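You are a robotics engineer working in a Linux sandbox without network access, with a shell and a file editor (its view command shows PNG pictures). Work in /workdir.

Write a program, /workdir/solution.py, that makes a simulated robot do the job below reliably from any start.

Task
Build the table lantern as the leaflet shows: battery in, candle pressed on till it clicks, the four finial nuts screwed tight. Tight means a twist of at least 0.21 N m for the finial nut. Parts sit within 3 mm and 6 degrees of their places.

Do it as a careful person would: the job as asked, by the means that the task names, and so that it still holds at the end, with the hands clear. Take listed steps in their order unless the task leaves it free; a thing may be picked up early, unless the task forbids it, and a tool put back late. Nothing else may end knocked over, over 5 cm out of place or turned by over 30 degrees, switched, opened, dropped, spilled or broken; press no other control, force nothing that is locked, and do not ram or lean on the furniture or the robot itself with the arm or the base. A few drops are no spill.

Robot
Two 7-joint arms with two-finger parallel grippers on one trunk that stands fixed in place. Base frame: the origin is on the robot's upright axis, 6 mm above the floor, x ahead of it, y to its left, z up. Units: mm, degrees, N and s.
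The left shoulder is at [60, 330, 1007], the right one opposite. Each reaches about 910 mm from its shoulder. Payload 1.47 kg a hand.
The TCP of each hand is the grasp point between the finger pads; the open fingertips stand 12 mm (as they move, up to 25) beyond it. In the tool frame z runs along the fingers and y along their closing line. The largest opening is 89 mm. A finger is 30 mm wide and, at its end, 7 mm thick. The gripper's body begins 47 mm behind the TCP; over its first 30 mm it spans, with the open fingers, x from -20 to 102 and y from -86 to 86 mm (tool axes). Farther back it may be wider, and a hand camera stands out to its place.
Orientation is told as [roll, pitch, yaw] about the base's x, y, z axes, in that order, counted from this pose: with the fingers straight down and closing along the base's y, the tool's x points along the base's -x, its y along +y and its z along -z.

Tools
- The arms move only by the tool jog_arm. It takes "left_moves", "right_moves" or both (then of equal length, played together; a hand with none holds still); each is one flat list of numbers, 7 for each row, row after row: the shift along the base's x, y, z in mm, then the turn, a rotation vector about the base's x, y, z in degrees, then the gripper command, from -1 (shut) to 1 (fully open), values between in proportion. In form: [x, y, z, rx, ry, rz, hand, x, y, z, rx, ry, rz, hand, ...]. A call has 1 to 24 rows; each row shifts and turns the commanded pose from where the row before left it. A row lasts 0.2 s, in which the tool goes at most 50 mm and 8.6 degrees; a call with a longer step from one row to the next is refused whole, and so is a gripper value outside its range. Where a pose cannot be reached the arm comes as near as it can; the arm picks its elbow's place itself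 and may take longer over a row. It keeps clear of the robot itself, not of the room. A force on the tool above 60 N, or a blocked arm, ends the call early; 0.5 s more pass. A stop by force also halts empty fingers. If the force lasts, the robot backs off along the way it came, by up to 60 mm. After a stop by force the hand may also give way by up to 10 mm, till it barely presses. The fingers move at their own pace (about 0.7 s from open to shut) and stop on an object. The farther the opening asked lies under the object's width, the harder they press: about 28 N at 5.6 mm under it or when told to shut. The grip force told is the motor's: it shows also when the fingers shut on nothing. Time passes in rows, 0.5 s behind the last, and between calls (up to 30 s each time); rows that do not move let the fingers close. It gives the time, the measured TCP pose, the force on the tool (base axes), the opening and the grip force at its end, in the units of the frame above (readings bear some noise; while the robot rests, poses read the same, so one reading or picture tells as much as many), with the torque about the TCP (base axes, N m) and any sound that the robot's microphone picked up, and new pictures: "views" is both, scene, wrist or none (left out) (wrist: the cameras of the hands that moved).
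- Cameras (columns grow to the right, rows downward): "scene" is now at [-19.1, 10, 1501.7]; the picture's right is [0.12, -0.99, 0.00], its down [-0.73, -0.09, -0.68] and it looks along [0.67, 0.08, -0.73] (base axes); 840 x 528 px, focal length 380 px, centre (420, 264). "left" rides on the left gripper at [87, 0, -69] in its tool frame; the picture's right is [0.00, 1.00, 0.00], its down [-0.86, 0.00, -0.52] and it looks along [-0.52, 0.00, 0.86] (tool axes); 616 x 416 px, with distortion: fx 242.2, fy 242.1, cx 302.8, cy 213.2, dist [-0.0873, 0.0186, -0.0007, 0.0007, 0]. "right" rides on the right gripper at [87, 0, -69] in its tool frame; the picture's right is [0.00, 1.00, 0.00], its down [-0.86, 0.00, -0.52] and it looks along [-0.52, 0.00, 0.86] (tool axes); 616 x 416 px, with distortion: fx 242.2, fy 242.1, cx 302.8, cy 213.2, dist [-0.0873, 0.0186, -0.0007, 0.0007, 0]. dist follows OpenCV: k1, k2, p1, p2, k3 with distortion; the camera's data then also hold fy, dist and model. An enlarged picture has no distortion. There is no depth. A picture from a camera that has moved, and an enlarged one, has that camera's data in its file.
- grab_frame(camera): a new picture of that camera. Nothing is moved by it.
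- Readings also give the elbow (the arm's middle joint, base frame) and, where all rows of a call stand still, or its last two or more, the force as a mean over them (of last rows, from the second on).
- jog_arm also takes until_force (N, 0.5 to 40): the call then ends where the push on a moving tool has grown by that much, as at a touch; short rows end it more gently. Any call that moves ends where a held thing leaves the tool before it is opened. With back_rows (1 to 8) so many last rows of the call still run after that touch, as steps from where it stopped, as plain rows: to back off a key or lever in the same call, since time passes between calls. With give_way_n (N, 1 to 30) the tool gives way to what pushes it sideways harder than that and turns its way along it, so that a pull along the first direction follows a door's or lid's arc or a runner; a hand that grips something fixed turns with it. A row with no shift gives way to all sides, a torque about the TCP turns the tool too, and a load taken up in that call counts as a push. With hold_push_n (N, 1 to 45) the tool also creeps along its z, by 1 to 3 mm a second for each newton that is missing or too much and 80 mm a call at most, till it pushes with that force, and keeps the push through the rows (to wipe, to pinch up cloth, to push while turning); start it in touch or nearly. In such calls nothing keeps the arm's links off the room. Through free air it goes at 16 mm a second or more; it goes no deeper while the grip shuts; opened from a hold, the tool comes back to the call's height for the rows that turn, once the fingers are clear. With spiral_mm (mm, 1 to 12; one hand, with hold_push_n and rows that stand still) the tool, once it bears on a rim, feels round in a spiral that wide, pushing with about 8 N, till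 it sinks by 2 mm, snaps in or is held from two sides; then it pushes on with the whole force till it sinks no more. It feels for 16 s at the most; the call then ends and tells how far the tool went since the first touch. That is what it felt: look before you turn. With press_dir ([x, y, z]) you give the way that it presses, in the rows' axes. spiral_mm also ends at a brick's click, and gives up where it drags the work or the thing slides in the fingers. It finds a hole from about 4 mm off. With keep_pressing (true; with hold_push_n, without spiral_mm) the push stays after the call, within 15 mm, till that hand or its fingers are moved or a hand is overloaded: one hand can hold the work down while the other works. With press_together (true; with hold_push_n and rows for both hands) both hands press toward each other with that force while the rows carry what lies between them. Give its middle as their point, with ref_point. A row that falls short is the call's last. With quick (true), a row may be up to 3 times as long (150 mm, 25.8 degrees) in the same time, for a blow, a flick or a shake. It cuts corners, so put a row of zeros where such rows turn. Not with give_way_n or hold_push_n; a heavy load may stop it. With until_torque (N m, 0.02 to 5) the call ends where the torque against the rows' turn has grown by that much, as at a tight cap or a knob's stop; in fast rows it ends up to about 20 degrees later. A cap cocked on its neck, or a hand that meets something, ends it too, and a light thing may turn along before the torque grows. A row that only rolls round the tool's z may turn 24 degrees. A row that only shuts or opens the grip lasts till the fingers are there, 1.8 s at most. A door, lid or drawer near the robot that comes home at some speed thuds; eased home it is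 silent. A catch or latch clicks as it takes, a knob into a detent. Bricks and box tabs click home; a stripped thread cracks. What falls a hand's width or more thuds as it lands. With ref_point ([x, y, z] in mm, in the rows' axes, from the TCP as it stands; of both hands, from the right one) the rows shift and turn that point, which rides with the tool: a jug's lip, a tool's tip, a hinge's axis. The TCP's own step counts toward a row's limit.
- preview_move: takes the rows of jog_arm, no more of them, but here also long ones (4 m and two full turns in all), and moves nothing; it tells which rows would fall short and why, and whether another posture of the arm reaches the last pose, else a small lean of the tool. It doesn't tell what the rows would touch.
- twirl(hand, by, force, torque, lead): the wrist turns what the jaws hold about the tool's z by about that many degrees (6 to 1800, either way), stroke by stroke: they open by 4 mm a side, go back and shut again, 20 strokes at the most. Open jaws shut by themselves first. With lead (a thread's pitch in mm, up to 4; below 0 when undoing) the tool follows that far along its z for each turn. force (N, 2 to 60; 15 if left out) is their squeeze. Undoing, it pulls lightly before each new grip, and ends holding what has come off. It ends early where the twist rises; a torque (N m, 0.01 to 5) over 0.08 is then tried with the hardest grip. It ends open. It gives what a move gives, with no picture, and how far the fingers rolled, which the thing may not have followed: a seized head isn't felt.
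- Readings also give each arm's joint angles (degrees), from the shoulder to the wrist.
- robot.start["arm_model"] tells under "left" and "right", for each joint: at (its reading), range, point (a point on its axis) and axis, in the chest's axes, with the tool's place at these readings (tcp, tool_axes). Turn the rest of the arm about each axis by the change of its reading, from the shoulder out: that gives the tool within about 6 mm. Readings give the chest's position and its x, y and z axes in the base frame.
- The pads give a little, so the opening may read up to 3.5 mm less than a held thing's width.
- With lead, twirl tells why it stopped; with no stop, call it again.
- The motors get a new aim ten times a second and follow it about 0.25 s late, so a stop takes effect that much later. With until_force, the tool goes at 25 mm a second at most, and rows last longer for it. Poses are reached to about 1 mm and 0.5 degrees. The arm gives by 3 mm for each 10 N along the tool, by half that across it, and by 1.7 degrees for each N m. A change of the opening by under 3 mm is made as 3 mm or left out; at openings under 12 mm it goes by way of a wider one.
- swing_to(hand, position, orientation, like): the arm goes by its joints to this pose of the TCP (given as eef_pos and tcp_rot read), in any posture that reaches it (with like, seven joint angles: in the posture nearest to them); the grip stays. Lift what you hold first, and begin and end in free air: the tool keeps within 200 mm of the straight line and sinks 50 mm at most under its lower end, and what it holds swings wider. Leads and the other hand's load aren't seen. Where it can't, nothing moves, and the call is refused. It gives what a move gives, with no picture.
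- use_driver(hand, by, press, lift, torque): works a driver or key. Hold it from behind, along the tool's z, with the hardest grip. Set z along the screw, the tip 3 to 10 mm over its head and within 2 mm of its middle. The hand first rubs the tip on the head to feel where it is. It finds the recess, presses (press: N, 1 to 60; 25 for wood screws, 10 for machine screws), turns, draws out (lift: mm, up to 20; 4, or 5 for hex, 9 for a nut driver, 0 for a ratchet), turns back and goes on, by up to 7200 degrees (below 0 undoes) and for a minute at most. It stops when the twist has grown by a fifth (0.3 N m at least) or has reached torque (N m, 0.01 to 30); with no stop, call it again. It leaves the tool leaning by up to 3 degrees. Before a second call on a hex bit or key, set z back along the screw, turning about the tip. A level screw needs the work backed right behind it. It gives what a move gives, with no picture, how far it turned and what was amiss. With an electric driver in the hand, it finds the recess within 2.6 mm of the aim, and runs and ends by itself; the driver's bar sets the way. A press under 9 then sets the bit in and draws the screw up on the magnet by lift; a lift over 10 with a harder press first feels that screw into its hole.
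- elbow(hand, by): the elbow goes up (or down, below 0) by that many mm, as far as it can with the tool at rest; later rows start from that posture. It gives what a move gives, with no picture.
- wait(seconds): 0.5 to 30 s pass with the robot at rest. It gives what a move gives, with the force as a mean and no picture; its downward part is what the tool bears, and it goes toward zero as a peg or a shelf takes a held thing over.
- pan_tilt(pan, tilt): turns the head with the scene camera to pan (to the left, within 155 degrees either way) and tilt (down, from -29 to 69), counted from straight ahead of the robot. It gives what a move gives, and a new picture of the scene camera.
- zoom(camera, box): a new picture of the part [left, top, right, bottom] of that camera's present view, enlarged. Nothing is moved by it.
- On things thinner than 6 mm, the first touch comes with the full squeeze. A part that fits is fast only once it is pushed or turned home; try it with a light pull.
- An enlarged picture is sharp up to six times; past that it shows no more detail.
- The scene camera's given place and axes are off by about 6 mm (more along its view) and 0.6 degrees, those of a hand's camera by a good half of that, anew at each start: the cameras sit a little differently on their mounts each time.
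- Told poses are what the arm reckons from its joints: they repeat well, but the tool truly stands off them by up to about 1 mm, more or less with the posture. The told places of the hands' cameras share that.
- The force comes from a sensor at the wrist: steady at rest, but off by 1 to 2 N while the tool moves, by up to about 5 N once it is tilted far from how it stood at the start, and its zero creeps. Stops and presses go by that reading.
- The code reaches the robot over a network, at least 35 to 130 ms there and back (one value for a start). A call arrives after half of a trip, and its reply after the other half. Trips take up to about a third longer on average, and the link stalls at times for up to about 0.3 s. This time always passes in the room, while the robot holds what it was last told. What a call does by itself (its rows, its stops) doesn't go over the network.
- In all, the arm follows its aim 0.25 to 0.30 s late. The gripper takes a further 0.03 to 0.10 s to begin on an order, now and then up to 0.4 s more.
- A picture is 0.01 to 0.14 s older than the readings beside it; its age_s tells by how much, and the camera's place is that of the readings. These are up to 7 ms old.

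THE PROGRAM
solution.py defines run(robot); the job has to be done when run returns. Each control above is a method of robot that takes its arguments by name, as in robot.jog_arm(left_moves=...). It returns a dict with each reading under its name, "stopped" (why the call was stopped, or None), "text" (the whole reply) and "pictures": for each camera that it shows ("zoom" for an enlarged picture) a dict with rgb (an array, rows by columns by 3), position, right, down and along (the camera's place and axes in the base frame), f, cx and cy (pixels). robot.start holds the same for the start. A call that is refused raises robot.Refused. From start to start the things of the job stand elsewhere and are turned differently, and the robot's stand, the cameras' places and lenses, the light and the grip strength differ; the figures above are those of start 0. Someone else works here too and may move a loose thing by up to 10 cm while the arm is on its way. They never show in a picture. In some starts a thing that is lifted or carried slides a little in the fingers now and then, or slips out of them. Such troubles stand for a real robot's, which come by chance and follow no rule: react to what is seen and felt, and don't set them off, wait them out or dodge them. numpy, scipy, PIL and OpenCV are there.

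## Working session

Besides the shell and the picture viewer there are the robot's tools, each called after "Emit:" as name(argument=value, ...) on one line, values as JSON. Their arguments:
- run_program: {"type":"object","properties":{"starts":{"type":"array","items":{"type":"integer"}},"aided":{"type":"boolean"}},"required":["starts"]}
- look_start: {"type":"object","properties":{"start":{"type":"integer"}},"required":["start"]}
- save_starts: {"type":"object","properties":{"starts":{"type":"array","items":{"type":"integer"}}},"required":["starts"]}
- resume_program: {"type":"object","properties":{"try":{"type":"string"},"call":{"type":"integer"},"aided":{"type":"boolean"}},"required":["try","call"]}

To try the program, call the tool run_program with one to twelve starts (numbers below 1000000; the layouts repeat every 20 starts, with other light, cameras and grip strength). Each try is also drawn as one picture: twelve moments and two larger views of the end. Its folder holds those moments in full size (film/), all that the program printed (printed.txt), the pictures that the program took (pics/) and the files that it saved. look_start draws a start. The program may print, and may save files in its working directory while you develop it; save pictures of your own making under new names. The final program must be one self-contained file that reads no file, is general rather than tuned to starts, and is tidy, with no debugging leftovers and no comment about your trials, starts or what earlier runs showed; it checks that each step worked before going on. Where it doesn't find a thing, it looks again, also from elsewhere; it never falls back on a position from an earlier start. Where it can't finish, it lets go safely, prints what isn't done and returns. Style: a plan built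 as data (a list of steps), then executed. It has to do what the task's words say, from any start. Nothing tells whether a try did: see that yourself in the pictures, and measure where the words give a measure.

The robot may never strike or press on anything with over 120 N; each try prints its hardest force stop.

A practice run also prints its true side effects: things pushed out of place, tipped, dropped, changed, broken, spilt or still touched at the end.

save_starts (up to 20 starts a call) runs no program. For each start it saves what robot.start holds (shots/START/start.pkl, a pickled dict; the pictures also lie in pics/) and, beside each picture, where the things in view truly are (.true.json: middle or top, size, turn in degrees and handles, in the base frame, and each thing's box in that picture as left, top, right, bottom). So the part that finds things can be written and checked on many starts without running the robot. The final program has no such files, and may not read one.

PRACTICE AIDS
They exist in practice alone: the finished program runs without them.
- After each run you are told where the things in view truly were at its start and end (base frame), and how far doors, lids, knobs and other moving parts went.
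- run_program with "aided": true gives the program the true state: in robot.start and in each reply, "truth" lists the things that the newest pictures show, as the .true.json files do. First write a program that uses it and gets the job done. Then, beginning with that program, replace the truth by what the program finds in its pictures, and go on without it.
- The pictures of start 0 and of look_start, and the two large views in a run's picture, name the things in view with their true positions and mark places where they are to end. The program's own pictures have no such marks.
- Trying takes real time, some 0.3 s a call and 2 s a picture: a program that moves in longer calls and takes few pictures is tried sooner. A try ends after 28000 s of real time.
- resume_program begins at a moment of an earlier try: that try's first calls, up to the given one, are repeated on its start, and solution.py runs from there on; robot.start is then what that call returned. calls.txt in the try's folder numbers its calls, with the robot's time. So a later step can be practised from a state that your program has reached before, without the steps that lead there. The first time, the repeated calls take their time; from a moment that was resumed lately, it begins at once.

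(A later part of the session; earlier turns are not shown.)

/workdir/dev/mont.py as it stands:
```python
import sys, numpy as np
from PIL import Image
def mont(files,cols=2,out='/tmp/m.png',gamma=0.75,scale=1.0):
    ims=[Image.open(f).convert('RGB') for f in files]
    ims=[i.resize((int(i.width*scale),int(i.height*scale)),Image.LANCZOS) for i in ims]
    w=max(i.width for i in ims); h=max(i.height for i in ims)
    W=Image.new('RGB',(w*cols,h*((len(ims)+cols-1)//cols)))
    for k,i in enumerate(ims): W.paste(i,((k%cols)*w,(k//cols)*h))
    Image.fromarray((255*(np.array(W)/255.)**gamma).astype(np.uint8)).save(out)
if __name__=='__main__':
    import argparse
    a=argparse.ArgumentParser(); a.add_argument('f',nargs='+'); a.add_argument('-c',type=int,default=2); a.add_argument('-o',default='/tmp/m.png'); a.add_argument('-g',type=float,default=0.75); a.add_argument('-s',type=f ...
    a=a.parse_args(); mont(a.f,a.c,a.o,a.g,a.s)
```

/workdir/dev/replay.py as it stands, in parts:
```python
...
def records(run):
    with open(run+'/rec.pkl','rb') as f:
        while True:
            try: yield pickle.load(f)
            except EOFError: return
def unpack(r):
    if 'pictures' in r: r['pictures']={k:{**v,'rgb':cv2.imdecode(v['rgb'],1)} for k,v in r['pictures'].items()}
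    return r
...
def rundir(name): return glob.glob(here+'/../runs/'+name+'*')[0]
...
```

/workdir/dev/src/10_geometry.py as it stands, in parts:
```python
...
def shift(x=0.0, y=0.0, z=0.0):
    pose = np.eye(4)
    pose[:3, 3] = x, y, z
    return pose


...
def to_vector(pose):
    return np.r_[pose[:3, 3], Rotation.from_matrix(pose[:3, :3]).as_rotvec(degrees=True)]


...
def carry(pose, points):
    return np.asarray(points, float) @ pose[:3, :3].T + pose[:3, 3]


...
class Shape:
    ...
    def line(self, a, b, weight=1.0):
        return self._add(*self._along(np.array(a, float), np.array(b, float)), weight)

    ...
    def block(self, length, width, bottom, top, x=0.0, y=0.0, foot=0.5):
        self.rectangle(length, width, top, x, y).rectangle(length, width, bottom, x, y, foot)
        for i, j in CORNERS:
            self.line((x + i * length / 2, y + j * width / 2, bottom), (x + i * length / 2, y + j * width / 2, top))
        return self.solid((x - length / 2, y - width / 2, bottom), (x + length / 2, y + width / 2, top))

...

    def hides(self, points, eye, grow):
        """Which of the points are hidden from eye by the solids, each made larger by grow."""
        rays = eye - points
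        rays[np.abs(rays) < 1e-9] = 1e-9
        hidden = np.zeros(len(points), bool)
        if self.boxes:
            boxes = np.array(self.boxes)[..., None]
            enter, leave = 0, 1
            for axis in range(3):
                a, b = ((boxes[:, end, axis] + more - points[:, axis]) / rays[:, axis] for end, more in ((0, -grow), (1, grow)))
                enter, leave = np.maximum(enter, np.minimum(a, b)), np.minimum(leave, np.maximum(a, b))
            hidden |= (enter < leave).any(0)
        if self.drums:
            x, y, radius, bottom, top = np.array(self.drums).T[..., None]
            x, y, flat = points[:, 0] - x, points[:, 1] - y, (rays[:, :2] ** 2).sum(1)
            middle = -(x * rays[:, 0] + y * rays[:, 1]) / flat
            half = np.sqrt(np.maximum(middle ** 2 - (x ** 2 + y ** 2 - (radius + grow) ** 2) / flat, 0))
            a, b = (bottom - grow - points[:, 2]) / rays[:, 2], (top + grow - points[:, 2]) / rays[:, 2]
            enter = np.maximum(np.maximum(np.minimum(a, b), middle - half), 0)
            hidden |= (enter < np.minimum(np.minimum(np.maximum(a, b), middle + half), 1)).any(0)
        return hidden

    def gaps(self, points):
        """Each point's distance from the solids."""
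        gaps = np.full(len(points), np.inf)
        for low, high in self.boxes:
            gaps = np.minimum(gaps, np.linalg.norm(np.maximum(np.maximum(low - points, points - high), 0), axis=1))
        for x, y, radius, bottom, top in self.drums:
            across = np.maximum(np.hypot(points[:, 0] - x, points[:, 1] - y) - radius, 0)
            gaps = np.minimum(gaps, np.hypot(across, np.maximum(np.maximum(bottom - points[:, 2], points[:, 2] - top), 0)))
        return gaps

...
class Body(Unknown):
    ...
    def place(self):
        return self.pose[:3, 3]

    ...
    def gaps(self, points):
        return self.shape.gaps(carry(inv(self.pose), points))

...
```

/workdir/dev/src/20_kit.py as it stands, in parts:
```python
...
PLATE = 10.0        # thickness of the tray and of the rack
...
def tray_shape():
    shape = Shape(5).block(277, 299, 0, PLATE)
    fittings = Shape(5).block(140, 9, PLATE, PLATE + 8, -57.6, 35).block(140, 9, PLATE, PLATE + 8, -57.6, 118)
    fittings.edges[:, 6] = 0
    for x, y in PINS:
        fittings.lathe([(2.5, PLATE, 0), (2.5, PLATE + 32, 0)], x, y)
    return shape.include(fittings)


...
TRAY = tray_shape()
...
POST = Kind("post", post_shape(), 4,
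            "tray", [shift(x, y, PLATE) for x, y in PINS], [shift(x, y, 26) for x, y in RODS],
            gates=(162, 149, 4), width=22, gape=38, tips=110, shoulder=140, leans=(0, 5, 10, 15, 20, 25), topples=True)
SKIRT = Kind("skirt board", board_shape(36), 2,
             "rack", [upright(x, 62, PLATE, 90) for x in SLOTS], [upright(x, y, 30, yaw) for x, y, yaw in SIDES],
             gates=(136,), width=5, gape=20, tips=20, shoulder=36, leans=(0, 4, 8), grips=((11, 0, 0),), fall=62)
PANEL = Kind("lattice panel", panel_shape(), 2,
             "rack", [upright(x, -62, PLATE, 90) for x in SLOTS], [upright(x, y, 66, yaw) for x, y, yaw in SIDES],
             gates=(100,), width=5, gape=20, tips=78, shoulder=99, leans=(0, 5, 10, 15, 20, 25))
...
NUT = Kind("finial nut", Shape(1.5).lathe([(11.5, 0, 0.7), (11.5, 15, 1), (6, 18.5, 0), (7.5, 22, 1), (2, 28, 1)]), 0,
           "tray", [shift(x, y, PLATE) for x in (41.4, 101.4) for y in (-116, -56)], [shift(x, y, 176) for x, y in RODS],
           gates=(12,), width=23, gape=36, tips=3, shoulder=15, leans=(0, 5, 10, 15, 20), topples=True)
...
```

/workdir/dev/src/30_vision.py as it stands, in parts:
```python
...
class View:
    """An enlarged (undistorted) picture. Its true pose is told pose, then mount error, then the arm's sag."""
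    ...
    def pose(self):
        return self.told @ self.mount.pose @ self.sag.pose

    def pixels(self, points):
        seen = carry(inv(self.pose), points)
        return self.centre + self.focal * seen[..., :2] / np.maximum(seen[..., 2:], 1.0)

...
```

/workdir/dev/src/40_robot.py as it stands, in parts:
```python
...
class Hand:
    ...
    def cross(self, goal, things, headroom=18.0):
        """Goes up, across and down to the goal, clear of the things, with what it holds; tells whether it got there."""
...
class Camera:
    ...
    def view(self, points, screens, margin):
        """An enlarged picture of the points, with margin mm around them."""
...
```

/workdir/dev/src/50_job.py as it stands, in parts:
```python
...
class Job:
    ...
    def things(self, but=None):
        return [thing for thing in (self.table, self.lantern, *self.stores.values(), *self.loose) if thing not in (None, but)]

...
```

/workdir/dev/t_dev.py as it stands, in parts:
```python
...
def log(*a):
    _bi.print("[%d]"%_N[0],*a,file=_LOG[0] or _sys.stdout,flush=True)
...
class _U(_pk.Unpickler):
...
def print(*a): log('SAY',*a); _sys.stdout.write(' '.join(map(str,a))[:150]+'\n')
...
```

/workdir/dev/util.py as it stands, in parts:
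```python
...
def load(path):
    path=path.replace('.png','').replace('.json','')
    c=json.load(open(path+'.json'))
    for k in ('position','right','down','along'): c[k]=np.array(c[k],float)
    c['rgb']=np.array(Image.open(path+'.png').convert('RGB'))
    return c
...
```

```bash
cd /workdir; cat dev/pic.py; for s in 21 23 25 28; do grep -A40 'SAY.*slipped' runs/037_start$s/log.txt | grep -E 'SAY|track' | sed 's/  */ /g' | cut -c1-130 | awk '!/track (body|lantern)/ || n++<4' | head -16; done
```

```text
"""pic.py RUN CALL [CALL...] [-c N] : montage of the pictures of those calls (my numbering) -> /tmp/m.png"""
import sys,glob,pickle,cv2,argparse,os
sys.path.insert(0,os.path.dirname(__file__))
from mont import mont
a=argparse.ArgumentParser(); a.add_argument('f',nargs='+'); a.add_argument('-c',type=int,default=2); a.add_argument('-g',type=float,default=0.75); a.add_argument('-s',type=float,default=1); a=a.parse_args()
files=[]
for spec in a.f:
    run,calls=spec.split(':'); d=glob.glob('/workdir/runs/'+run)[0]
    want=[c for c in calls.split(',')]
    first=int(open(d+'/log.txt').readline().split(']')[0][1:]) if pickle.load(open(d+'/cfg.pkl','rb')).get('state') else 0
    f=open(d+'/rec.pkl','rb'); i=first; got={}
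    try:
        while any(c.isdigit() and c not in got for c in want):
            n,k,r=pickle.load(f)
            if str(i) in want:
                p=f'/tmp/p_{run}_{i}.png'; got[str(i)]=p
                cv2.imwrite(p,cv2.imdecode(list(r['pictures'].values())[0]['rgb'],1)[...,::-1])
            i+=1
    except EOFError: pass
    files+=[got[c] if c.isdigit() else glob.glob(d+'/dbg_%04d_*'%int(c[1:]))[0] for c in want]
mont(files,a.c,'/tmp/m.png',a.g,a.s)
[474] SAY skirt board 1: the skirt board has slipped out of the fingers
[484] track lantern (12, 6) sup 0.73 [0.72 0.73 0.65] [581.86 12.25 747.32 0. 0. 1.25] moved [ 0.03 -0.31 0.13 0. 0. 0.03]
[488] track body (12, 6) sup 0.62 [0.45 0.5 0.54] [661.37 312.47 747.7 0. -0. -0.96] moved [ 5.68 -1.29 0.51 0. -0. -0.4 ]
[492] track body (12, 6) sup 0.59 [0.37 0.52 0.4 ] [ 672.97 -312.5 748.15 -0. -0. 5.47] moved [-0.78 0.69 0.96 -0. -0. 0.12]
[496] track body (36, 18) sup 0.60 [0.41 0.52 0.4 ] [ 672.93 -312.56 748.14 -0. -0. 5.47] moved [-0.83 0.64 0.95 -0. -0. 0.11]
[463] SAY post 4: the post has slipped out of the fingers
[472] track lantern (12, 6) sup 0.74 [0.73 0.6 0.78] [585.19 13.66 729.65 0. 0. 2.24] moved [ 0.06 -0.16 0.21 0. 0. -0.04]
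[476] track body (12, 6) sup 0.67 [0.52 0.48 0.42] [670.48 338.47 730.23 -0. -0. -8.34] moved [ 5.01 -1.51 0.79 -0. -0. -0.49]
[480] track body (12, 6) sup 0.62 [0.47 0.58 0.45] [ 663.53 -280.99 729.94 -0. -0. 8.52] moved [ 0.56 0.88 0.49 -0. -0. 0.03]
[484] SAY post 4: the post is not on its seat
[488] track lantern (12, 6) sup 0.74 [0.73 0.6 0.78] [585.17 13.67 729.64 0. 0. 2.24] moved [-0.04 0.01 0.2 0. 0. 0.02]
[504] track post (6, 5) sup 0.47 [0.45 0.12 0.25] [648.54 68.51 758.51 -0. -0. 94.5 ] moved [ 0.19 1.87 -1.13 -0. -0. 5.7 ]
[508] track post (6, 5) sup 0.47 [0.45 0.29 0.22] [618.87 65.1 759.31 0. -0. 92.93] moved [ 0.83 -0.44 -0.33 0. -0. 4.14]
[512] track post (6, 5) sup 0.46 [0.58 0.3 0.32] [617.27 65.93 759.39 0. 0. 3.51] moved [-1.14 -2.35 -0.25 0. 0. 3.51]
[516] track post (6, 5) sup 0.53 [0.33 0.54 0.68] [597.42 198.89 740.96 59. 71.03 -62.79] moved [-0.52 2.69 0.01 5.59 -3.66 -0.1 ]
[520] track post (6, 5) sup 0.51 [0.28 0.58 0.49] [625.46 61.74 743.6 -79.18 64. 76.55] moved [-3.16 9.34 0.55 5.12 1.55 -0.43]
[524] track post (6, 5) sup 0.51 [0.49 0.28 0.48] [643.35 66.43 741.94 -83.43 59.83 83.23] moved [-1.5 5.74 -1.42 2.38 0.48 0.5 ]
[534] track post (6, 5) sup 0.46 [0.43 0.37 0.31] [642.25 68.31 759.5 0. -0. 94.82] moved [-0.14 8.16 -0.14 0. -0. 6.02]
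[538] track post (6, 5) sup 0.48 [0.43 0.36 0.3 ] [642.26 68.28 759.45 -0. 0. 4.92] moved [-8.16 0. -0.19 -0. 0. 4.92]
[542] track post (6, 5) sup 0.41 [0.22 0.91 0.21] [657.2 68.79 729.85 0. -0. 94.6 ] moved [ 0.49 1.22 0.41 0. -0. 5.8 ]
[546] track post (6, 5) sup 0.30 [0.25 0.35 0. ] [607.52 200.06 740.03 70.45 69.53 -69.48] moved [ 0.41 -0.83 8.39 -7.24 0.82 -0.0
[721] SAY lattice panel 4: the lattice panel has slipped out of the fingers
[731] track lantern (12, 6) sup 0.72 [0.72 0.58 0.65] [584.89 26. 745. 0. 0. 3.35] moved [0.69 0.23 0.01 0. 0. 0.09]
[735] track body (12, 6) sup 0.66 [0.48 0.59 0.59] [649.55 379.27 745.93 -0. -0. 7.96] moved [ 4.19 0.47 0.94 -0. -0. -0.51]
[739] track body (12, 6) sup 0.64 [0.35 0.35 0.44] [ 682.2 -213.3 745.24 0. -0. -4.18] moved [ 0.41 0.24 0.25 0. -0. -0.1 ]
[976] SAY finial nut 3 tight: the finial nut has slipped out of the fingers
[985] track lantern (12, 6) sup 0.71 [0.66 0.62 0.67] [585.14 25.92 745.35 0. -0. 3.3 ] moved [ 0.08 1.06 0.36 0. -0. -0.12]
[997] SAY finial nut 3 tight: the finial nut is not on its seat
[1017] track nut (6, np.int64(0)) sup 0.29 [0.31 0.07 0.14] [616.03 81.06 921.61 0. -0. 0. ] moved [ 0.29 0.11 0.24 0. -0. 0. ]
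[1021] track nut (6, np.int64(0)) sup 0.32 [0. 0.3 0. ] [646.88 92.28 775.39 0. -0. 0. ] moved [-6.35 -6.18 0.02 0. -0. 0. ]
[1025] track nut (6, np.int64(0)) sup 0.31 [0.25 0.26 0. ] [643.07 95.94 775.16 0. -0. 0. ] moved [-0.16 -2.51 -0.21 0. -0. 0. ]
[1029] track nut (6, np.int64(5)) sup 0.45 [0.5 0.41 0. ] [ 646.99 87.63 786.51 -112.83 21.98 117.24] moved [ 0.35 7.01 3.65 -3.81
[1033] track nut (6, np.int64(5)) sup 0.17 [0. 0.17 0. ] [672.93 104.4 755.88 22.15 88.95 -21.76] moved [ 0.61 -5.07 -2.9 0. 0.93 
[1037] track nut (6, np.int64(5)) sup 0.37 [0. 0.38 0. ] [ 659.69 93.09 785.71 -115.83 16.4 120.9 ] moved [ 1.15 -2.49 8.04 -9.6 -
[1047] track nut (6, np.int64(0)) sup 0.36 [0.31 0.17 0. ] [614.3 90.93 775.19 0. -0. -0. ] moved [ 5.56 -5.02 -0.18 0. -0. -0. ]
[1051] track nut (6, np.int64(0)) sup 0.41 [0.41 0. 0. ] [653.12 97.54 775.3 0. 0. -0. ] moved [-0.11 -0.91 -0.07 0. 0. -0. ]
[1055] track nut (6, np.int64(0)) sup 0.31 [0.03 0.3 0.14] [617.29 81.3 921.81 0. 0. 0. ] moved [1.55 0.35 0.44 0. 0. 0. ]
[344] SAY post 2: the post has slipped out of the fingers
[353] track lantern (12, 6) sup 0.77 [0.77 0.72 0.76] [570.95 12.64 734.59 0. 0. 0.61] moved [-0.19 0.05 0.22 0. 0. -0.05]
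[357] track body (12, 6) sup 0.68 [0.53 0.57 0.55] [637.7 320.49 735.04 0. -0. 7.31] moved [ 5.39 -0.63 0.66 0. -0. -0.39]
[361] track body (12, 6) sup 0.62 [0.37 0.53 0.56] [ 676.25 -292.98 735.06 -0. -0. -2.98] moved [ 0.68 -0.28 0.69 -0. -0. -0.06]
[365] SAY post 2: the post is not on its seat
[369] track lantern (12, 6) sup 0.77 [0.78 0.71 0.76] [570.95 12.64 734.58 0. 0. 0.61] moved [ 0.02 0.05 0.21 0. 0. -0.01]
[385] track post (6, 5) sup 0.50 [0.52 0.35 0.32] [613.47 -38.12 764.12 -0. -0. 89.94] moved [ 2.39 -6.48 -0.46 -0. -0. 1.14]
[389] track post (6, 5) sup 0.32 [0.39 0.16 0.13] [640.76 -39.42 734.26 0. -0. 79.6 ] moved [ 0.83 6.2 -0.12 -0. -0. -9.2 ]
[393] track post (6, 5) sup 0.49 [0.6 0.31 0.2 ] [611.05 -38.14 764.55 0. 0. -1.85] moved [ 4.11 2.23 -0.03 0. 0. -1.85]
[397] track post (6, 5) sup 0.48 [0.37 0.58 0.43] [551.28 209.43 746.63 40. 83.16 -39.81] moved [-1.26 -4.9 1.92 -3.19 -0.18 0.23]
[401] track post (6, 5) sup 0.49 [0.41 0.59 0.43] [639.01 100.28 747.15 -96.34 46.16 96.87] moved [-1.78 -2.16 -1.76 -2.59 -0.35 -
[405] track post (6, 5) sup 0.43 [0.32 0.47 0.4 ] [552.82 214.02 758.57 41.8 84.81 -41.19] moved [-2.53 2.87 7.93 3.44 1.82 -0.43]
[416] track post (6, 5) sup 0.39 [0.4 0.52 0.15] [645.81 -39.2 734.38 0. -0. 90.48] moved [ 1.15 1.15 0.01 0. -0. 1.68]
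[420] track post (6, 5) sup 0.40 [0.3 0.82 0.22] [645.47 -39.14 734.34 0. 0. -1.42] moved [-1.47 1.23 -0.03 0. 0. -1.42]
[424] track post (6, 5) sup 0.49 [0.39 0.51 0.27] [609.53 -37.99 764.47 0. -0. -0.86] moved [ 2.59 2.39 -0.11 0. -0. -0.86]
[428] track post (6, 5) sup 0.57 [0.72 0.43 0.45] [639.14 100.52 747.12 -95.33 46.38 94.71] moved [-1.74 -5.04 0.89 -5.54 -0.33 -1
```

```bash
cd /workdir; python3 dev/pic.py 037_start21:490,492 037_start23:474,475 037_start25:737,739 037_start25:987,988 037_start28:355,356 -c 4 -s 0.62
```

```text
(no output)
```

View /tmp/m.png

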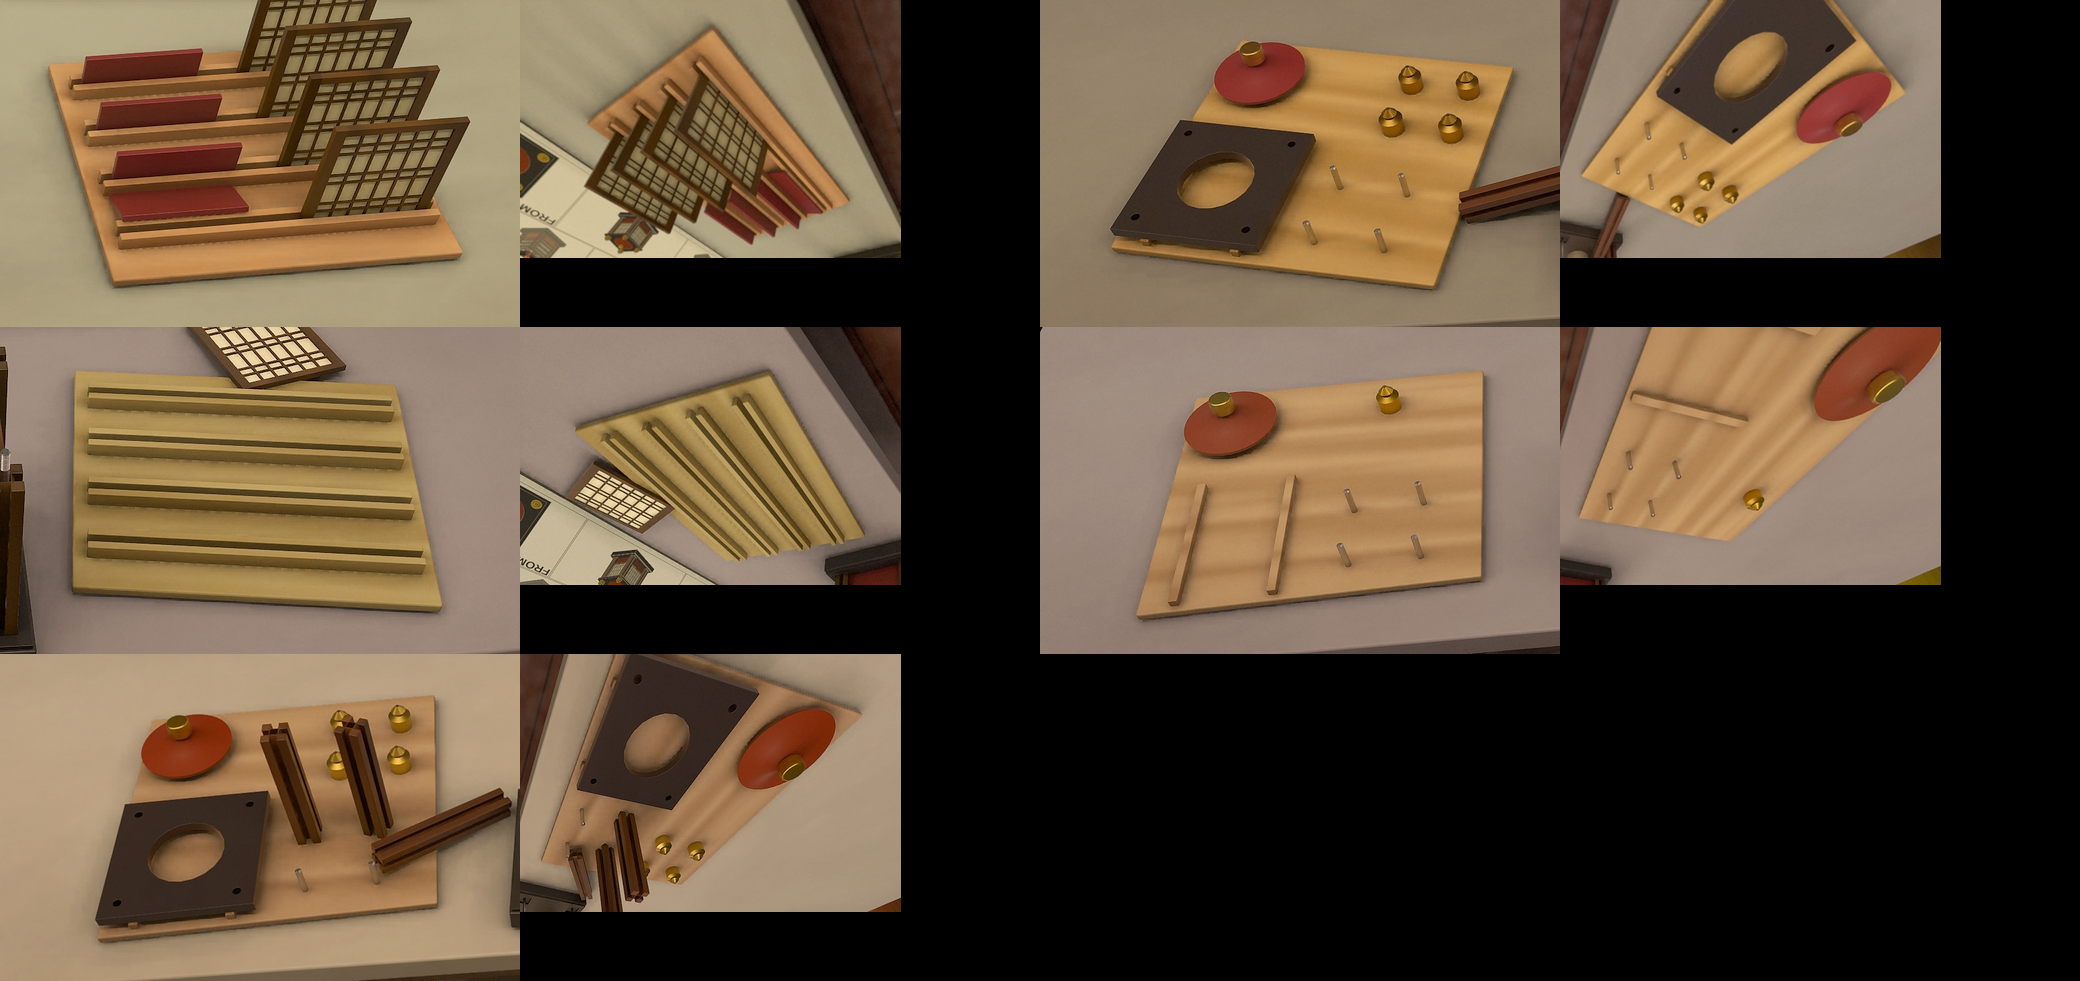

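```bash
cd /workdir; python3 - <<'E'
import json,glob,collections
S=collections.defaultdict(list)
for s in range(20):
    seen={}
    for f in glob.glob(f'shots/{s}/pics/*.true.json'):
        d=json.load(open(f)); d=d if isinstance(d,list) else d.get('things',d)
        for t in d: seen[t['name']]=t
    for n,t in seen.items(): S[n].append(t)
for n,v in S.items(): print(n,len(v),{tuple(t['size']) for t in v})
for n in S:
    if 'leaf' in n or 'rack' in n or 'parts' in n: print(n,[(*map(int,t['centre'][:2]),int(t['yaw'])) for t in S[n]])
E
cat dev/replay.py dev/o_tray.py dev/o_plan.py; cat > /tmp/e.py <<'E'
import sys; sys.path.insert(0,'/workdir/dev')
E
grep -h "STEP 1 " runs/037*/log.txt | head -2
```

```text
lantern base 20 {(150.0, 150.0, 188.0)}
lantern battery 20 {(30.0, 30.0, 21.0)}
grooved post 20 {(22.0, 22.0, 140.0)}
skirt board 20 {(91.0, 5.0, 36.0)}
lattice panel 20 {(91.0, 5.0, 99.0)}
top frame 20 {(136.0, 136.0, 10.0)}
lantern roof 20 {(90.0, 90.0, 44.0)}
"""python3 replay.py RUN [STEP [UNTIL]]: replays a recorded try offline with the present source (pictures go to /tmp/rp)"""
import glob,sys,os,pickle,numpy as np,cv2
here=os.path.dirname(os.path.abspath(__file__))
for f in sorted(glob.glob(here+'/src/*.py'))+[here+'/t_dev.py']: exec(compile(open(f).read(),f,'exec'))
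class Diverged(BaseException): pass
def records(run):
    with open(run+'/rec.pkl','rb') as f:
        while True:
            try: yield pickle.load(f)
            except EOFError: return
def unpack(r):
    if 'pictures' in r: r['pictures']={k:{**v,'rgb':cv2.imdecode(v['rgb'],1)} for k,v in r['pictures'].items()}
    return r
class Replay:
    class Refused(Exception): pass
    def __init__(s,run,skip=0):
        s.it=records(run); s.start=unpack(next(s.it)[2])
        for _ in range(skip): s.start={**s.start,**{k:v for k,v in next(s.it)[2].items() if k!='pictures'}}
    def __getattr__(s,name):
        def call(**kw):
            n,k,r=next(s.it,(None,None,None)); _N[0]+=1
            if n!=name or k.get('camera')!=kw.get('camera'): raise Diverged('%d: recorded %s, asked %s'%(_N[0],n,name))
            if 'refused' in r: raise s.Refused(r['refused'])
            if VERBOSE: _note(name,k,r)
            return unpack(r)
        return call
VERBOSE=False
def rundir(name): return glob.glob(here+'/../runs/'+name+'*')[0]
def restore(name,step):
    run_=rundir(name); cfg=pickle.load(open(run_+'/cfg.pkl','rb'))
    def count(p):
        u=_U(open(p,'rb')); u.link=None; return u.load()[0]
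    path=run_+'/state_%02d.pkl'%step
    return Replay(run_,count(path)-(count(cfg['state']) if cfg.get('state') else 0)),path
def scratch():
    os.makedirs('/tmp/rp',exist_ok=True); os.chdir('/tmp/rp')
    for f in glob.glob('*'): os.remove(f)
if __name__=='__main__':
    a=sys.argv[1:]; step=int(a[1]) if len(a)>1 else 0
    robot,path=restore(a[0],step); scratch()
    try: _main(robot,{'state':path,'until':int(a[2]) if len(a)>2 else step+1})
    except Diverged as e: log('DIVERGED',e)
import replay; from replay import *
def ortho(view,pose,xr,yr,s):
    xs,ys=np.meshgrid(np.arange(*xr,1/s),np.arange(yr[1],yr[0],-1/s))
    px=view.pixels(carry(pose,np.stack([xs,ys,0*xs],-1))).astype(np.float32)
    im=cv2.remap((255*(view.rgb/255)**0.7).astype(np.uint8),px,None,cv2.INTER_CUBIC)
    for x in range(xr[0],xr[1],10 if s>4 else 20): cv2.putText(im,str(x),(int((x-xr[0])*s),22),0,0.35,(0,255,0)); cv2.line(im,(int((x-xr[0])*s),0),(int((x-xr[0])*s),10),(0,255,0))
    for y in range(yr[0],yr[1],10 if s>4 else 20): cv2.putText(im,str(y),(12,int((yr[1]-y)*s)),0,0.35,(0,255,0)); cv2.line(im,(0,int((yr[1]-y)*s)),(10,int((yr[1]-y)*s)),(0,255,0))
    return im
run_=rundir('030_start10')
u=replay._U(open(run_+'/state_03.pkl','rb')); u.link=None; n,job=u.load()
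ims=[]
for i,(nm,k,r) in enumerate(records(run_)):
    if nm=='zoom' and k['camera']=='scene' and (i==n or 678<i<690):
        v=View(unpack(r)['pictures']['zoom'],job.cameras['scene'].mount)
        if i==n: p=[p for p in job.loose if p.kind is PANEL][0]; ims.append(ortho(v,p.pose@shift(y=2.5)@turn(x=90),(-50,50),(-10,110),6))
        else: ims.append(ortho(v,job.stores['tray'].pose@shift(z=10),(-160,160),(-160,160),2.25))
cv2.imwrite('/tmp/m.png',np.concatenate(ims,1)[...,::-1])
# offline: plans all grasps on the true layouts
import replay; from replay import *
import pickle,json,time
def make(k,edge=500,yaw0=0):
    class R: start=pickle.load(open('../shots/%d/start.pkl'%k,'rb'))
    job=Job(R); T={}
    for f in glob.glob('../shots/%d/pics/*.true.json'%k):
        for t in json.load(open(f))['things']: T.setdefault(t['name'],[]).append(t)
    z=T['lantern base'][0]['foot_top_z'][0]; job.table=Body(TABLE,upright(edge,10,z))
    for n,kind in (('top frame',FRAME),('lantern roof',ROOF),('lantern battery',BATTERY)):
        if n in T: t=T[n][0]; tray=upright(*t['centre'][:2],z,t['yaw']+90)@shift(*-kind.homes[0][:2,3]); break
    bs=[(t,62) for t in T.get('skirt board',[])]+[(t,-62) for t in T.get('lattice panel',[])]
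    ps=np.array([(turn(z=-(t['yaw']+90))@shift(*t['centre']))[:2,3]-(0,y) for t,y in bs]); yaw=bs[0][0]['yaw']+90
    rack=turn(z=yaw)@shift(ps[:,0].min()+75,ps[:,1].mean(),z)
    job.stores={'tray':Body(TRAY,tray),'rack':Body(RACK,rack)}
    job.lantern=Body(BASE,choose_workplace(job)@upright(6,0,0,yaw0))
    job.loose=[Part(kind,job.stores[kind.store].pose@h) for kind in KINDS for h in kind.homes]
    return job
def tag(way): return way.hand.side[0]+'%d%s%s'%(round(tilt_of(way.hold@DOWN)),'t%d'%round(tilt_of(way.take)) if tilt_of(way.take)>1 else '','f%d'%way.fall if way.fall else '')
def route(job,kind,seat):
    o=''
    for _ in range(4):
        try: way=choose_way(job,kind,seat)
        except Setback: return o+'FAIL',[p for p in job.loose if p.kind is kind][0]
        o+=tag(way)
        if way.put is not None: return o,way.part
        s=plan_rest(job,way,seat); s=plan_rest(job,way,seat,True) if s is None else s
        o+='>(%d,%d%s)'%(*s[:2,3],'' if s[2,2]>.5 else ' lying'); way.part.pose=s
    return o+'LOOP',way.part
if __name__=='__main__':
  for k in map(int,sys.argv[2:]):
    job=make(k,float(sys.argv[1])); out=[]; t=time.time()
    for kind in KINDS:
        o=kind.name.split()[-1][:4]+':'
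        for seat in kind.seats:
            r,part=route(job,kind,seat); o+=r
            job.loose.remove(part)
            if kind is NUT:
                hold=inv(shift(z=3)@DOWN@shift(z=-fingertips(36)))
                o+='/'+''.join(h.side[0].upper() for h in job.hands if any(merit(job,Way(part,h,hold),job.lantern.pose@seat@shift(z=6)@s,4) is not None for s in kind.turns))
            o+=' '; job.lantern.shape=Shape().include(job.lantern.shape).include(kind.shape,seat)
        out.append(o)
    log(k,job.lantern.place[:2].round(),' '.join(out),'%.0fs'%(time.time()-t))
[20] STEP 1 draw the base within reach t 31.2 cpu 13 real 66
[20] STEP 1 draw the base within reach t 29.6 cpu 12 real 58
```

```bash
cd /workdir/dev; cat > o_lib.py <<'E'
import replay; from replay import *
def state(name,step):
    u=replay._U(open(rundir(name)+'/state_%02d.pkl'%step,'rb')); u.link=None; return u.load()
def ortho(view,pose,xr,yr,s,tick=20):
    xs,ys=np.meshgrid(np.arange(*xr,1/s),np.arange(yr[1],yr[0],-1/s))
    px=view.pixels(carry(pose,np.stack([xs,ys,0*xs],-1))).astype(np.float32)
    im=cv2.remap((255*(view.rgb/255)**0.7).astype(np.uint8),px,None,cv2.INTER_CUBIC)
    for x in range(xr[0],xr[1],tick): cv2.putText(im,str(x),(int((x-xr[0])*s),22),0,0.35,(0,255,0)); cv2.line(im,(int((x-xr[0])*s),0),(int((x-xr[0])*s),10),(0,255,0))
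    for y in range(yr[0],yr[1],tick): cv2.putText(im,str(y),(12,int((yr[1]-y)*s)),0,0.35,(0,255,0)); cv2.line(im,(0,int((yr[1]-y)*s)),(10,int((yr[1]-y)*s)),(0,255,0))
    return im
E
cat > /tmp/a.py <<'E'
import sys; sys.path.insert(0,'/workdir/dev')
from o_lib import *
ims=[]
for s in (20,21,22,25,28,29):
    n,job=state('037_start%d'%s,3)
    print(s,to_vector(job.table.pose),to_vector(job.stores['rack'].pose),job.lantern.place)
    for i,(nm,k,r) in enumerate(records(rundir('037_start%d'%s))):
        if nm=='pan_tilt':
            ims.append(ortho(View(unpack(r)['pictures']['scene'],job.head.mount),shift(z=job.table.place[2]),(400,1250),(-800,800),0.36,100)); break
cv2.imwrite('/tmp/m.png',np.concatenate(ims,1)[...,::-1])
ims=[]
for s,c in ((25,987),(24,1217)):
    n,job=state('037_start%d'%s,3)
    for i,(nm,k,r) in enumerate(records(rundir('037_start%d'%s))):
        if i==c: ims.append(ortho(View(unpack(r)['pictures']['zoom'],job.head.mount),job.stores['tray'].pose@shift(z=10),(-160,160),(-160,160),2.5)); break
cv2.imwrite('/tmp/n.png',np.concatenate(ims,1)[...,::-1])
E
python3 /tmp/a.py | grep -v SAY
```

```text
20 [493.24  10.36 733.15   0.     0.     4.  ] [ 684.5  -222.42  733.24   -0.     -0.      9.87] [579.49  12.99 733.15]
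21 [498.32  12.16 747.19   0.     0.     1.  ] [ 673.81 -313.12  747.5    -0.      0.      5.36] [581.88  12.4  747.19]
22 [489.06  53.79 740.76   0.     0.     3.  ] [ 678.8  -245.79  740.84   -0.     -0.     15.26] [571.88   8.23 740.76]
25 [492.52  54.76 744.99   0.     0.     6.  ] [ 681.77 -213.51  745.16   -0.     -0.     -4.08] [584.72  25.23 744.99]
28 [476.9   21.29 734.37   0.     0.     7.  ] [ 675.58 -292.66  734.66   -0.     -0.     -2.92] [570.96  12.68 734.37]
29 [486.3   45.02 731.17   0.     0.     4.  ] [ 669.76 -251.6   731.45   -0.      0.     11.49] [575.4    9.31 731.17]
```

View /tmp/m.png

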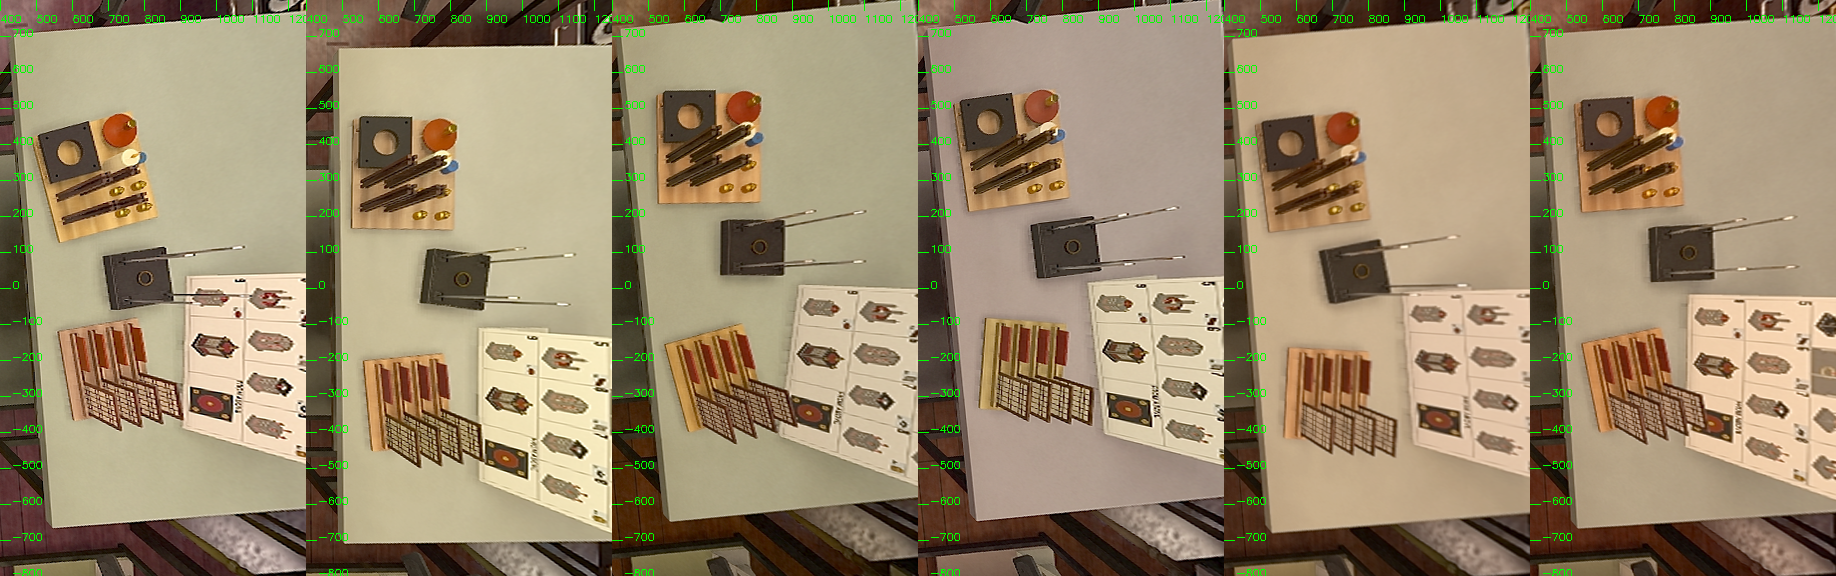

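View /tmp/n.png

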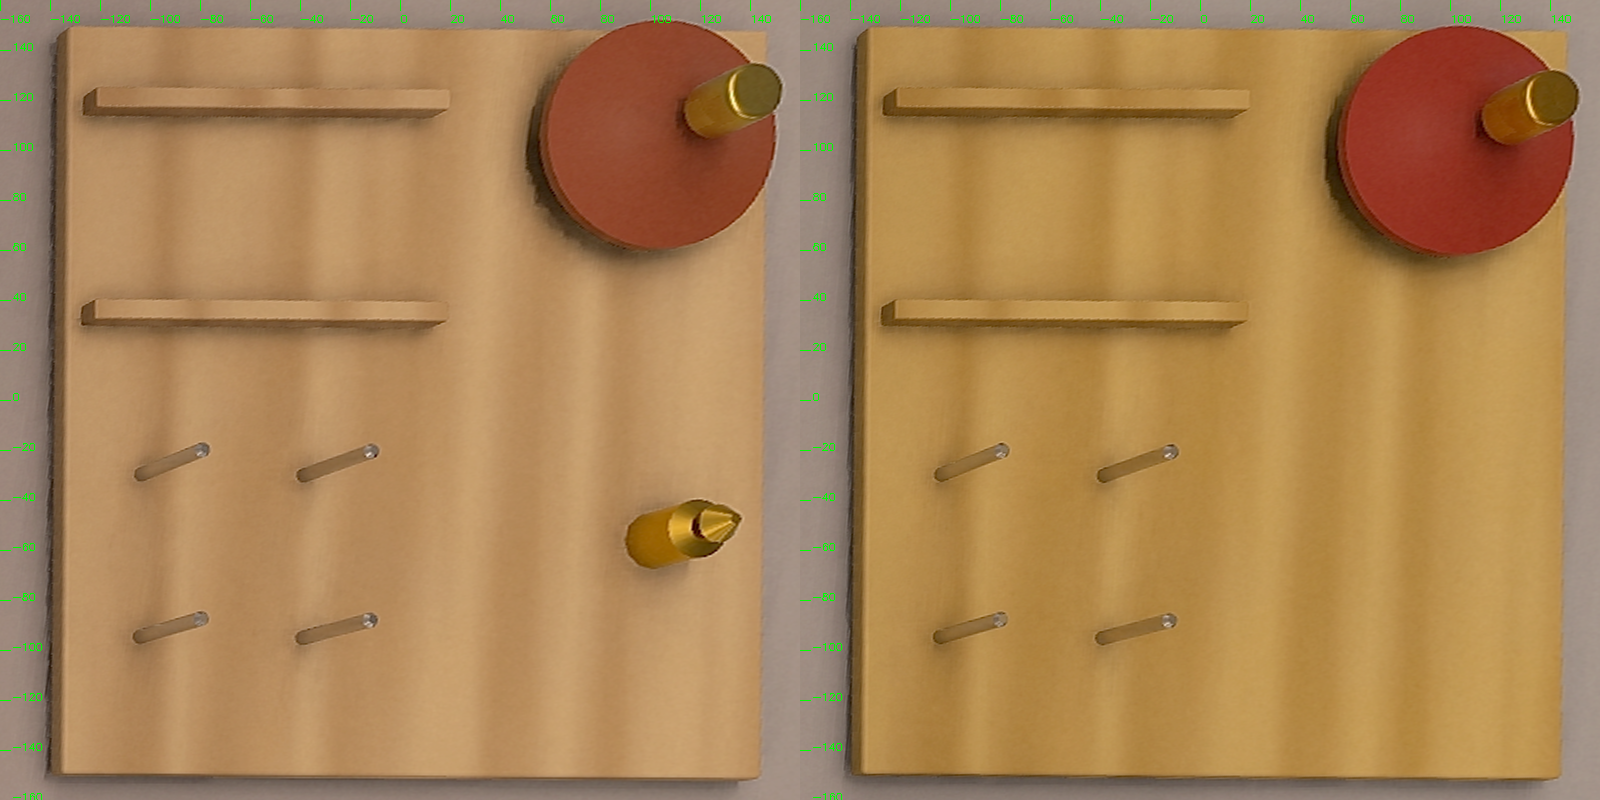

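```bash
cd /workdir/dev; cp -r src src_v2; python3 - <<'E'
p='src/10_geometry.py'; s=open(p).read()
a=s.index("    def hides(self, points, eye, grow):\n        \"\"\"Which"); b=s.index("    def gaps(self, points):\n        \"\"\"Each")
s=s[:a]+'''    def hits(self, points, rays, grow=0.0):
        """After how many of its lengths each ray from its point meets the solids, each made larger by grow."""
        rays = np.where(np.abs(rays) < 1e-9, 1e-9, rays)
        spans = [(np.ones((1, len(rays))), 0)]
        if self.boxes:
            boxes = np.array(self.boxes)[..., None]
            enter, leave = 0, np.inf
            for axis in range(3):
                a, b = ((boxes[:, end, axis] + more - points[..., axis]) / rays[:, axis] for end, more in ((0, -grow), (1, grow)))
                enter, leave = np.maximum(enter, np.minimum(a, b)), np.minimum(leave, np.maximum(a, b))
            spans.append((enter, leave))
        if self.drums:
            x, y, radius, bottom, top = np.array(self.drums).T[..., None]
            x, y, flat = points[..., 0] - x, points[..., 1] - y, (rays[:, :2] ** 2).sum(1)
            middle = -(x * rays[:, 0] + y * rays[:, 1]) / flat
            half = np.sqrt(np.maximum(middle ** 2 - (x ** 2 + y ** 2 - (radius + grow) ** 2) / flat, 0))
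            a, b = (bottom - grow - points[..., 2]) / rays[:, 2], (top + grow - points[..., 2]) / rays[:, 2]
            spans.append((np.maximum(np.maximum(np.minimum(a, b), middle - half), 0), np.minimum(np.maximum(a, b), middle + half)))
        return np.concatenate([np.where(enter < leave, enter, np.inf) for enter, leave in spans]).min(0)

    def hides(self, points, eye, grow):
        return self.hits(points, eye - points, grow) < 1

'''+s[b:]
s=s.rstrip('\n')+'''

    def hits(self, points, rays):
        return self.shape.hits(carry(inv(self.pose), points), rays @ self.pose[:3, :3])
'''
open(p,'w').write(s)
p='src/20_kit.py'; s=open(p).read()
s=s.replace("Shape(5).block(277, 299, 0, PLATE)","Shape(5).block(279, 298, 0, PLATE, 5.5, -0.5)")
open(p,'w').write(s)
E
cat > /tmp/nov.py <<'E'
TINTS = np.array([[1, 1, 1], [1.5, 0, -1.5], [-1, 2, -1]]).T / 3
def foreign(view, things):
    tints = cv2.resize(view.tones, None, fx=0.5, fy=0.5, interpolation=cv2.INTER_AREA) @ TINTS
    lines, columns = np.indices(tints.shape[:2])
    flat = (np.stack([columns, lines], -1) * 2 + 0.5 - view.centre) / view.focal
    rays = np.dstack([flat, np.ones(lines.shape)]) @ view.pose[:3, :3].T
    depths = np.array([thing.hits(view.pose[:3, 3], rays.reshape(-1, 3)).reshape(lines.shape) for thing in [*things, *view.screens]])
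    depth = np.minimum(depths.min(0), 1e4)
    normals = np.cross(*np.gradient(rays * depth[..., None], axis=(0, 1)))
    faces = np.where(depth < 1e4, 3 * depths.argmin(0) + np.abs(normals).argmax(-1), -1)
    oddness = np.full(lines.shape, 9.0)
    for face in np.unique(faces[faces >= 0]):
        mask = faces == face
        near = cv2.dilate(mask.astype(np.uint8), np.ones((3, 3))) > 0
        usual = np.median(tints[mask], axis=0)
        spread = 1.5 * np.median(np.abs(tints[mask] - usual), axis=0) + (0.05, 0.012, 0.008)
        oddness[near] = np.minimum(oddness[near], norm((tints[near] - usual) / spread, axis=1))
    return depth, oddness
E
cat > /tmp/a.py <<'E'
import sys; sys.path.insert(0,'/workdir/dev')
from o_lib import *
import time
exec(open('/tmp/nov.py').read())
ims=[]
for s,step,calls,kind in ((21,9,(490,492),SKIRT),(28,6,(355,356),POST),(25,16,(737,739),PANEL),(25,20,(983,984),NUT)):
    n,job=state('037_start%d'%s,step); job.stores['tray'].shape=TRAY
    job.loose.remove([p for p in job.loose if p.kind is kind][1 if s==28 else 0])
    for i,(nm,k,r) in enumerate(records(rundir('037_start%d'%s))):
        if i in calls:
            cam=[c for c in job.watchers if c.name==k['camera']][0]
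            v=View(unpack(r)['pictures']['zoom'],cam.mount); t=time.time(); d,o=foreign(v,job.things()); log(time.time()-t)
            a=cv2.resize(v.rgb.astype(np.uint8),(480,310)); b=cv2.resize(cv2.applyColorMap(np.clip(o/6*255,0,255).astype(np.uint8),cv2.COLORMAP_JET)[...,::-1],(480,310))
            ims.append(np.concatenate([a,b],1))
cv2.imwrite('/tmp/m.png',np.concatenate([np.concatenate(ims[i:i+2],1) for i in range(0,8,2)])[...,::-1])
E
python3 /tmp/a.py
```

```text
[0] 0.4418981075286865
[0] 0.15116643905639648
[0] 0.2708592414855957
[0] 0.14322185516357422
[0] 0.31418395042419434
[0] 0.13763928413391113
[0] 0.3889608383178711
[0] 0.2353065013885498
```

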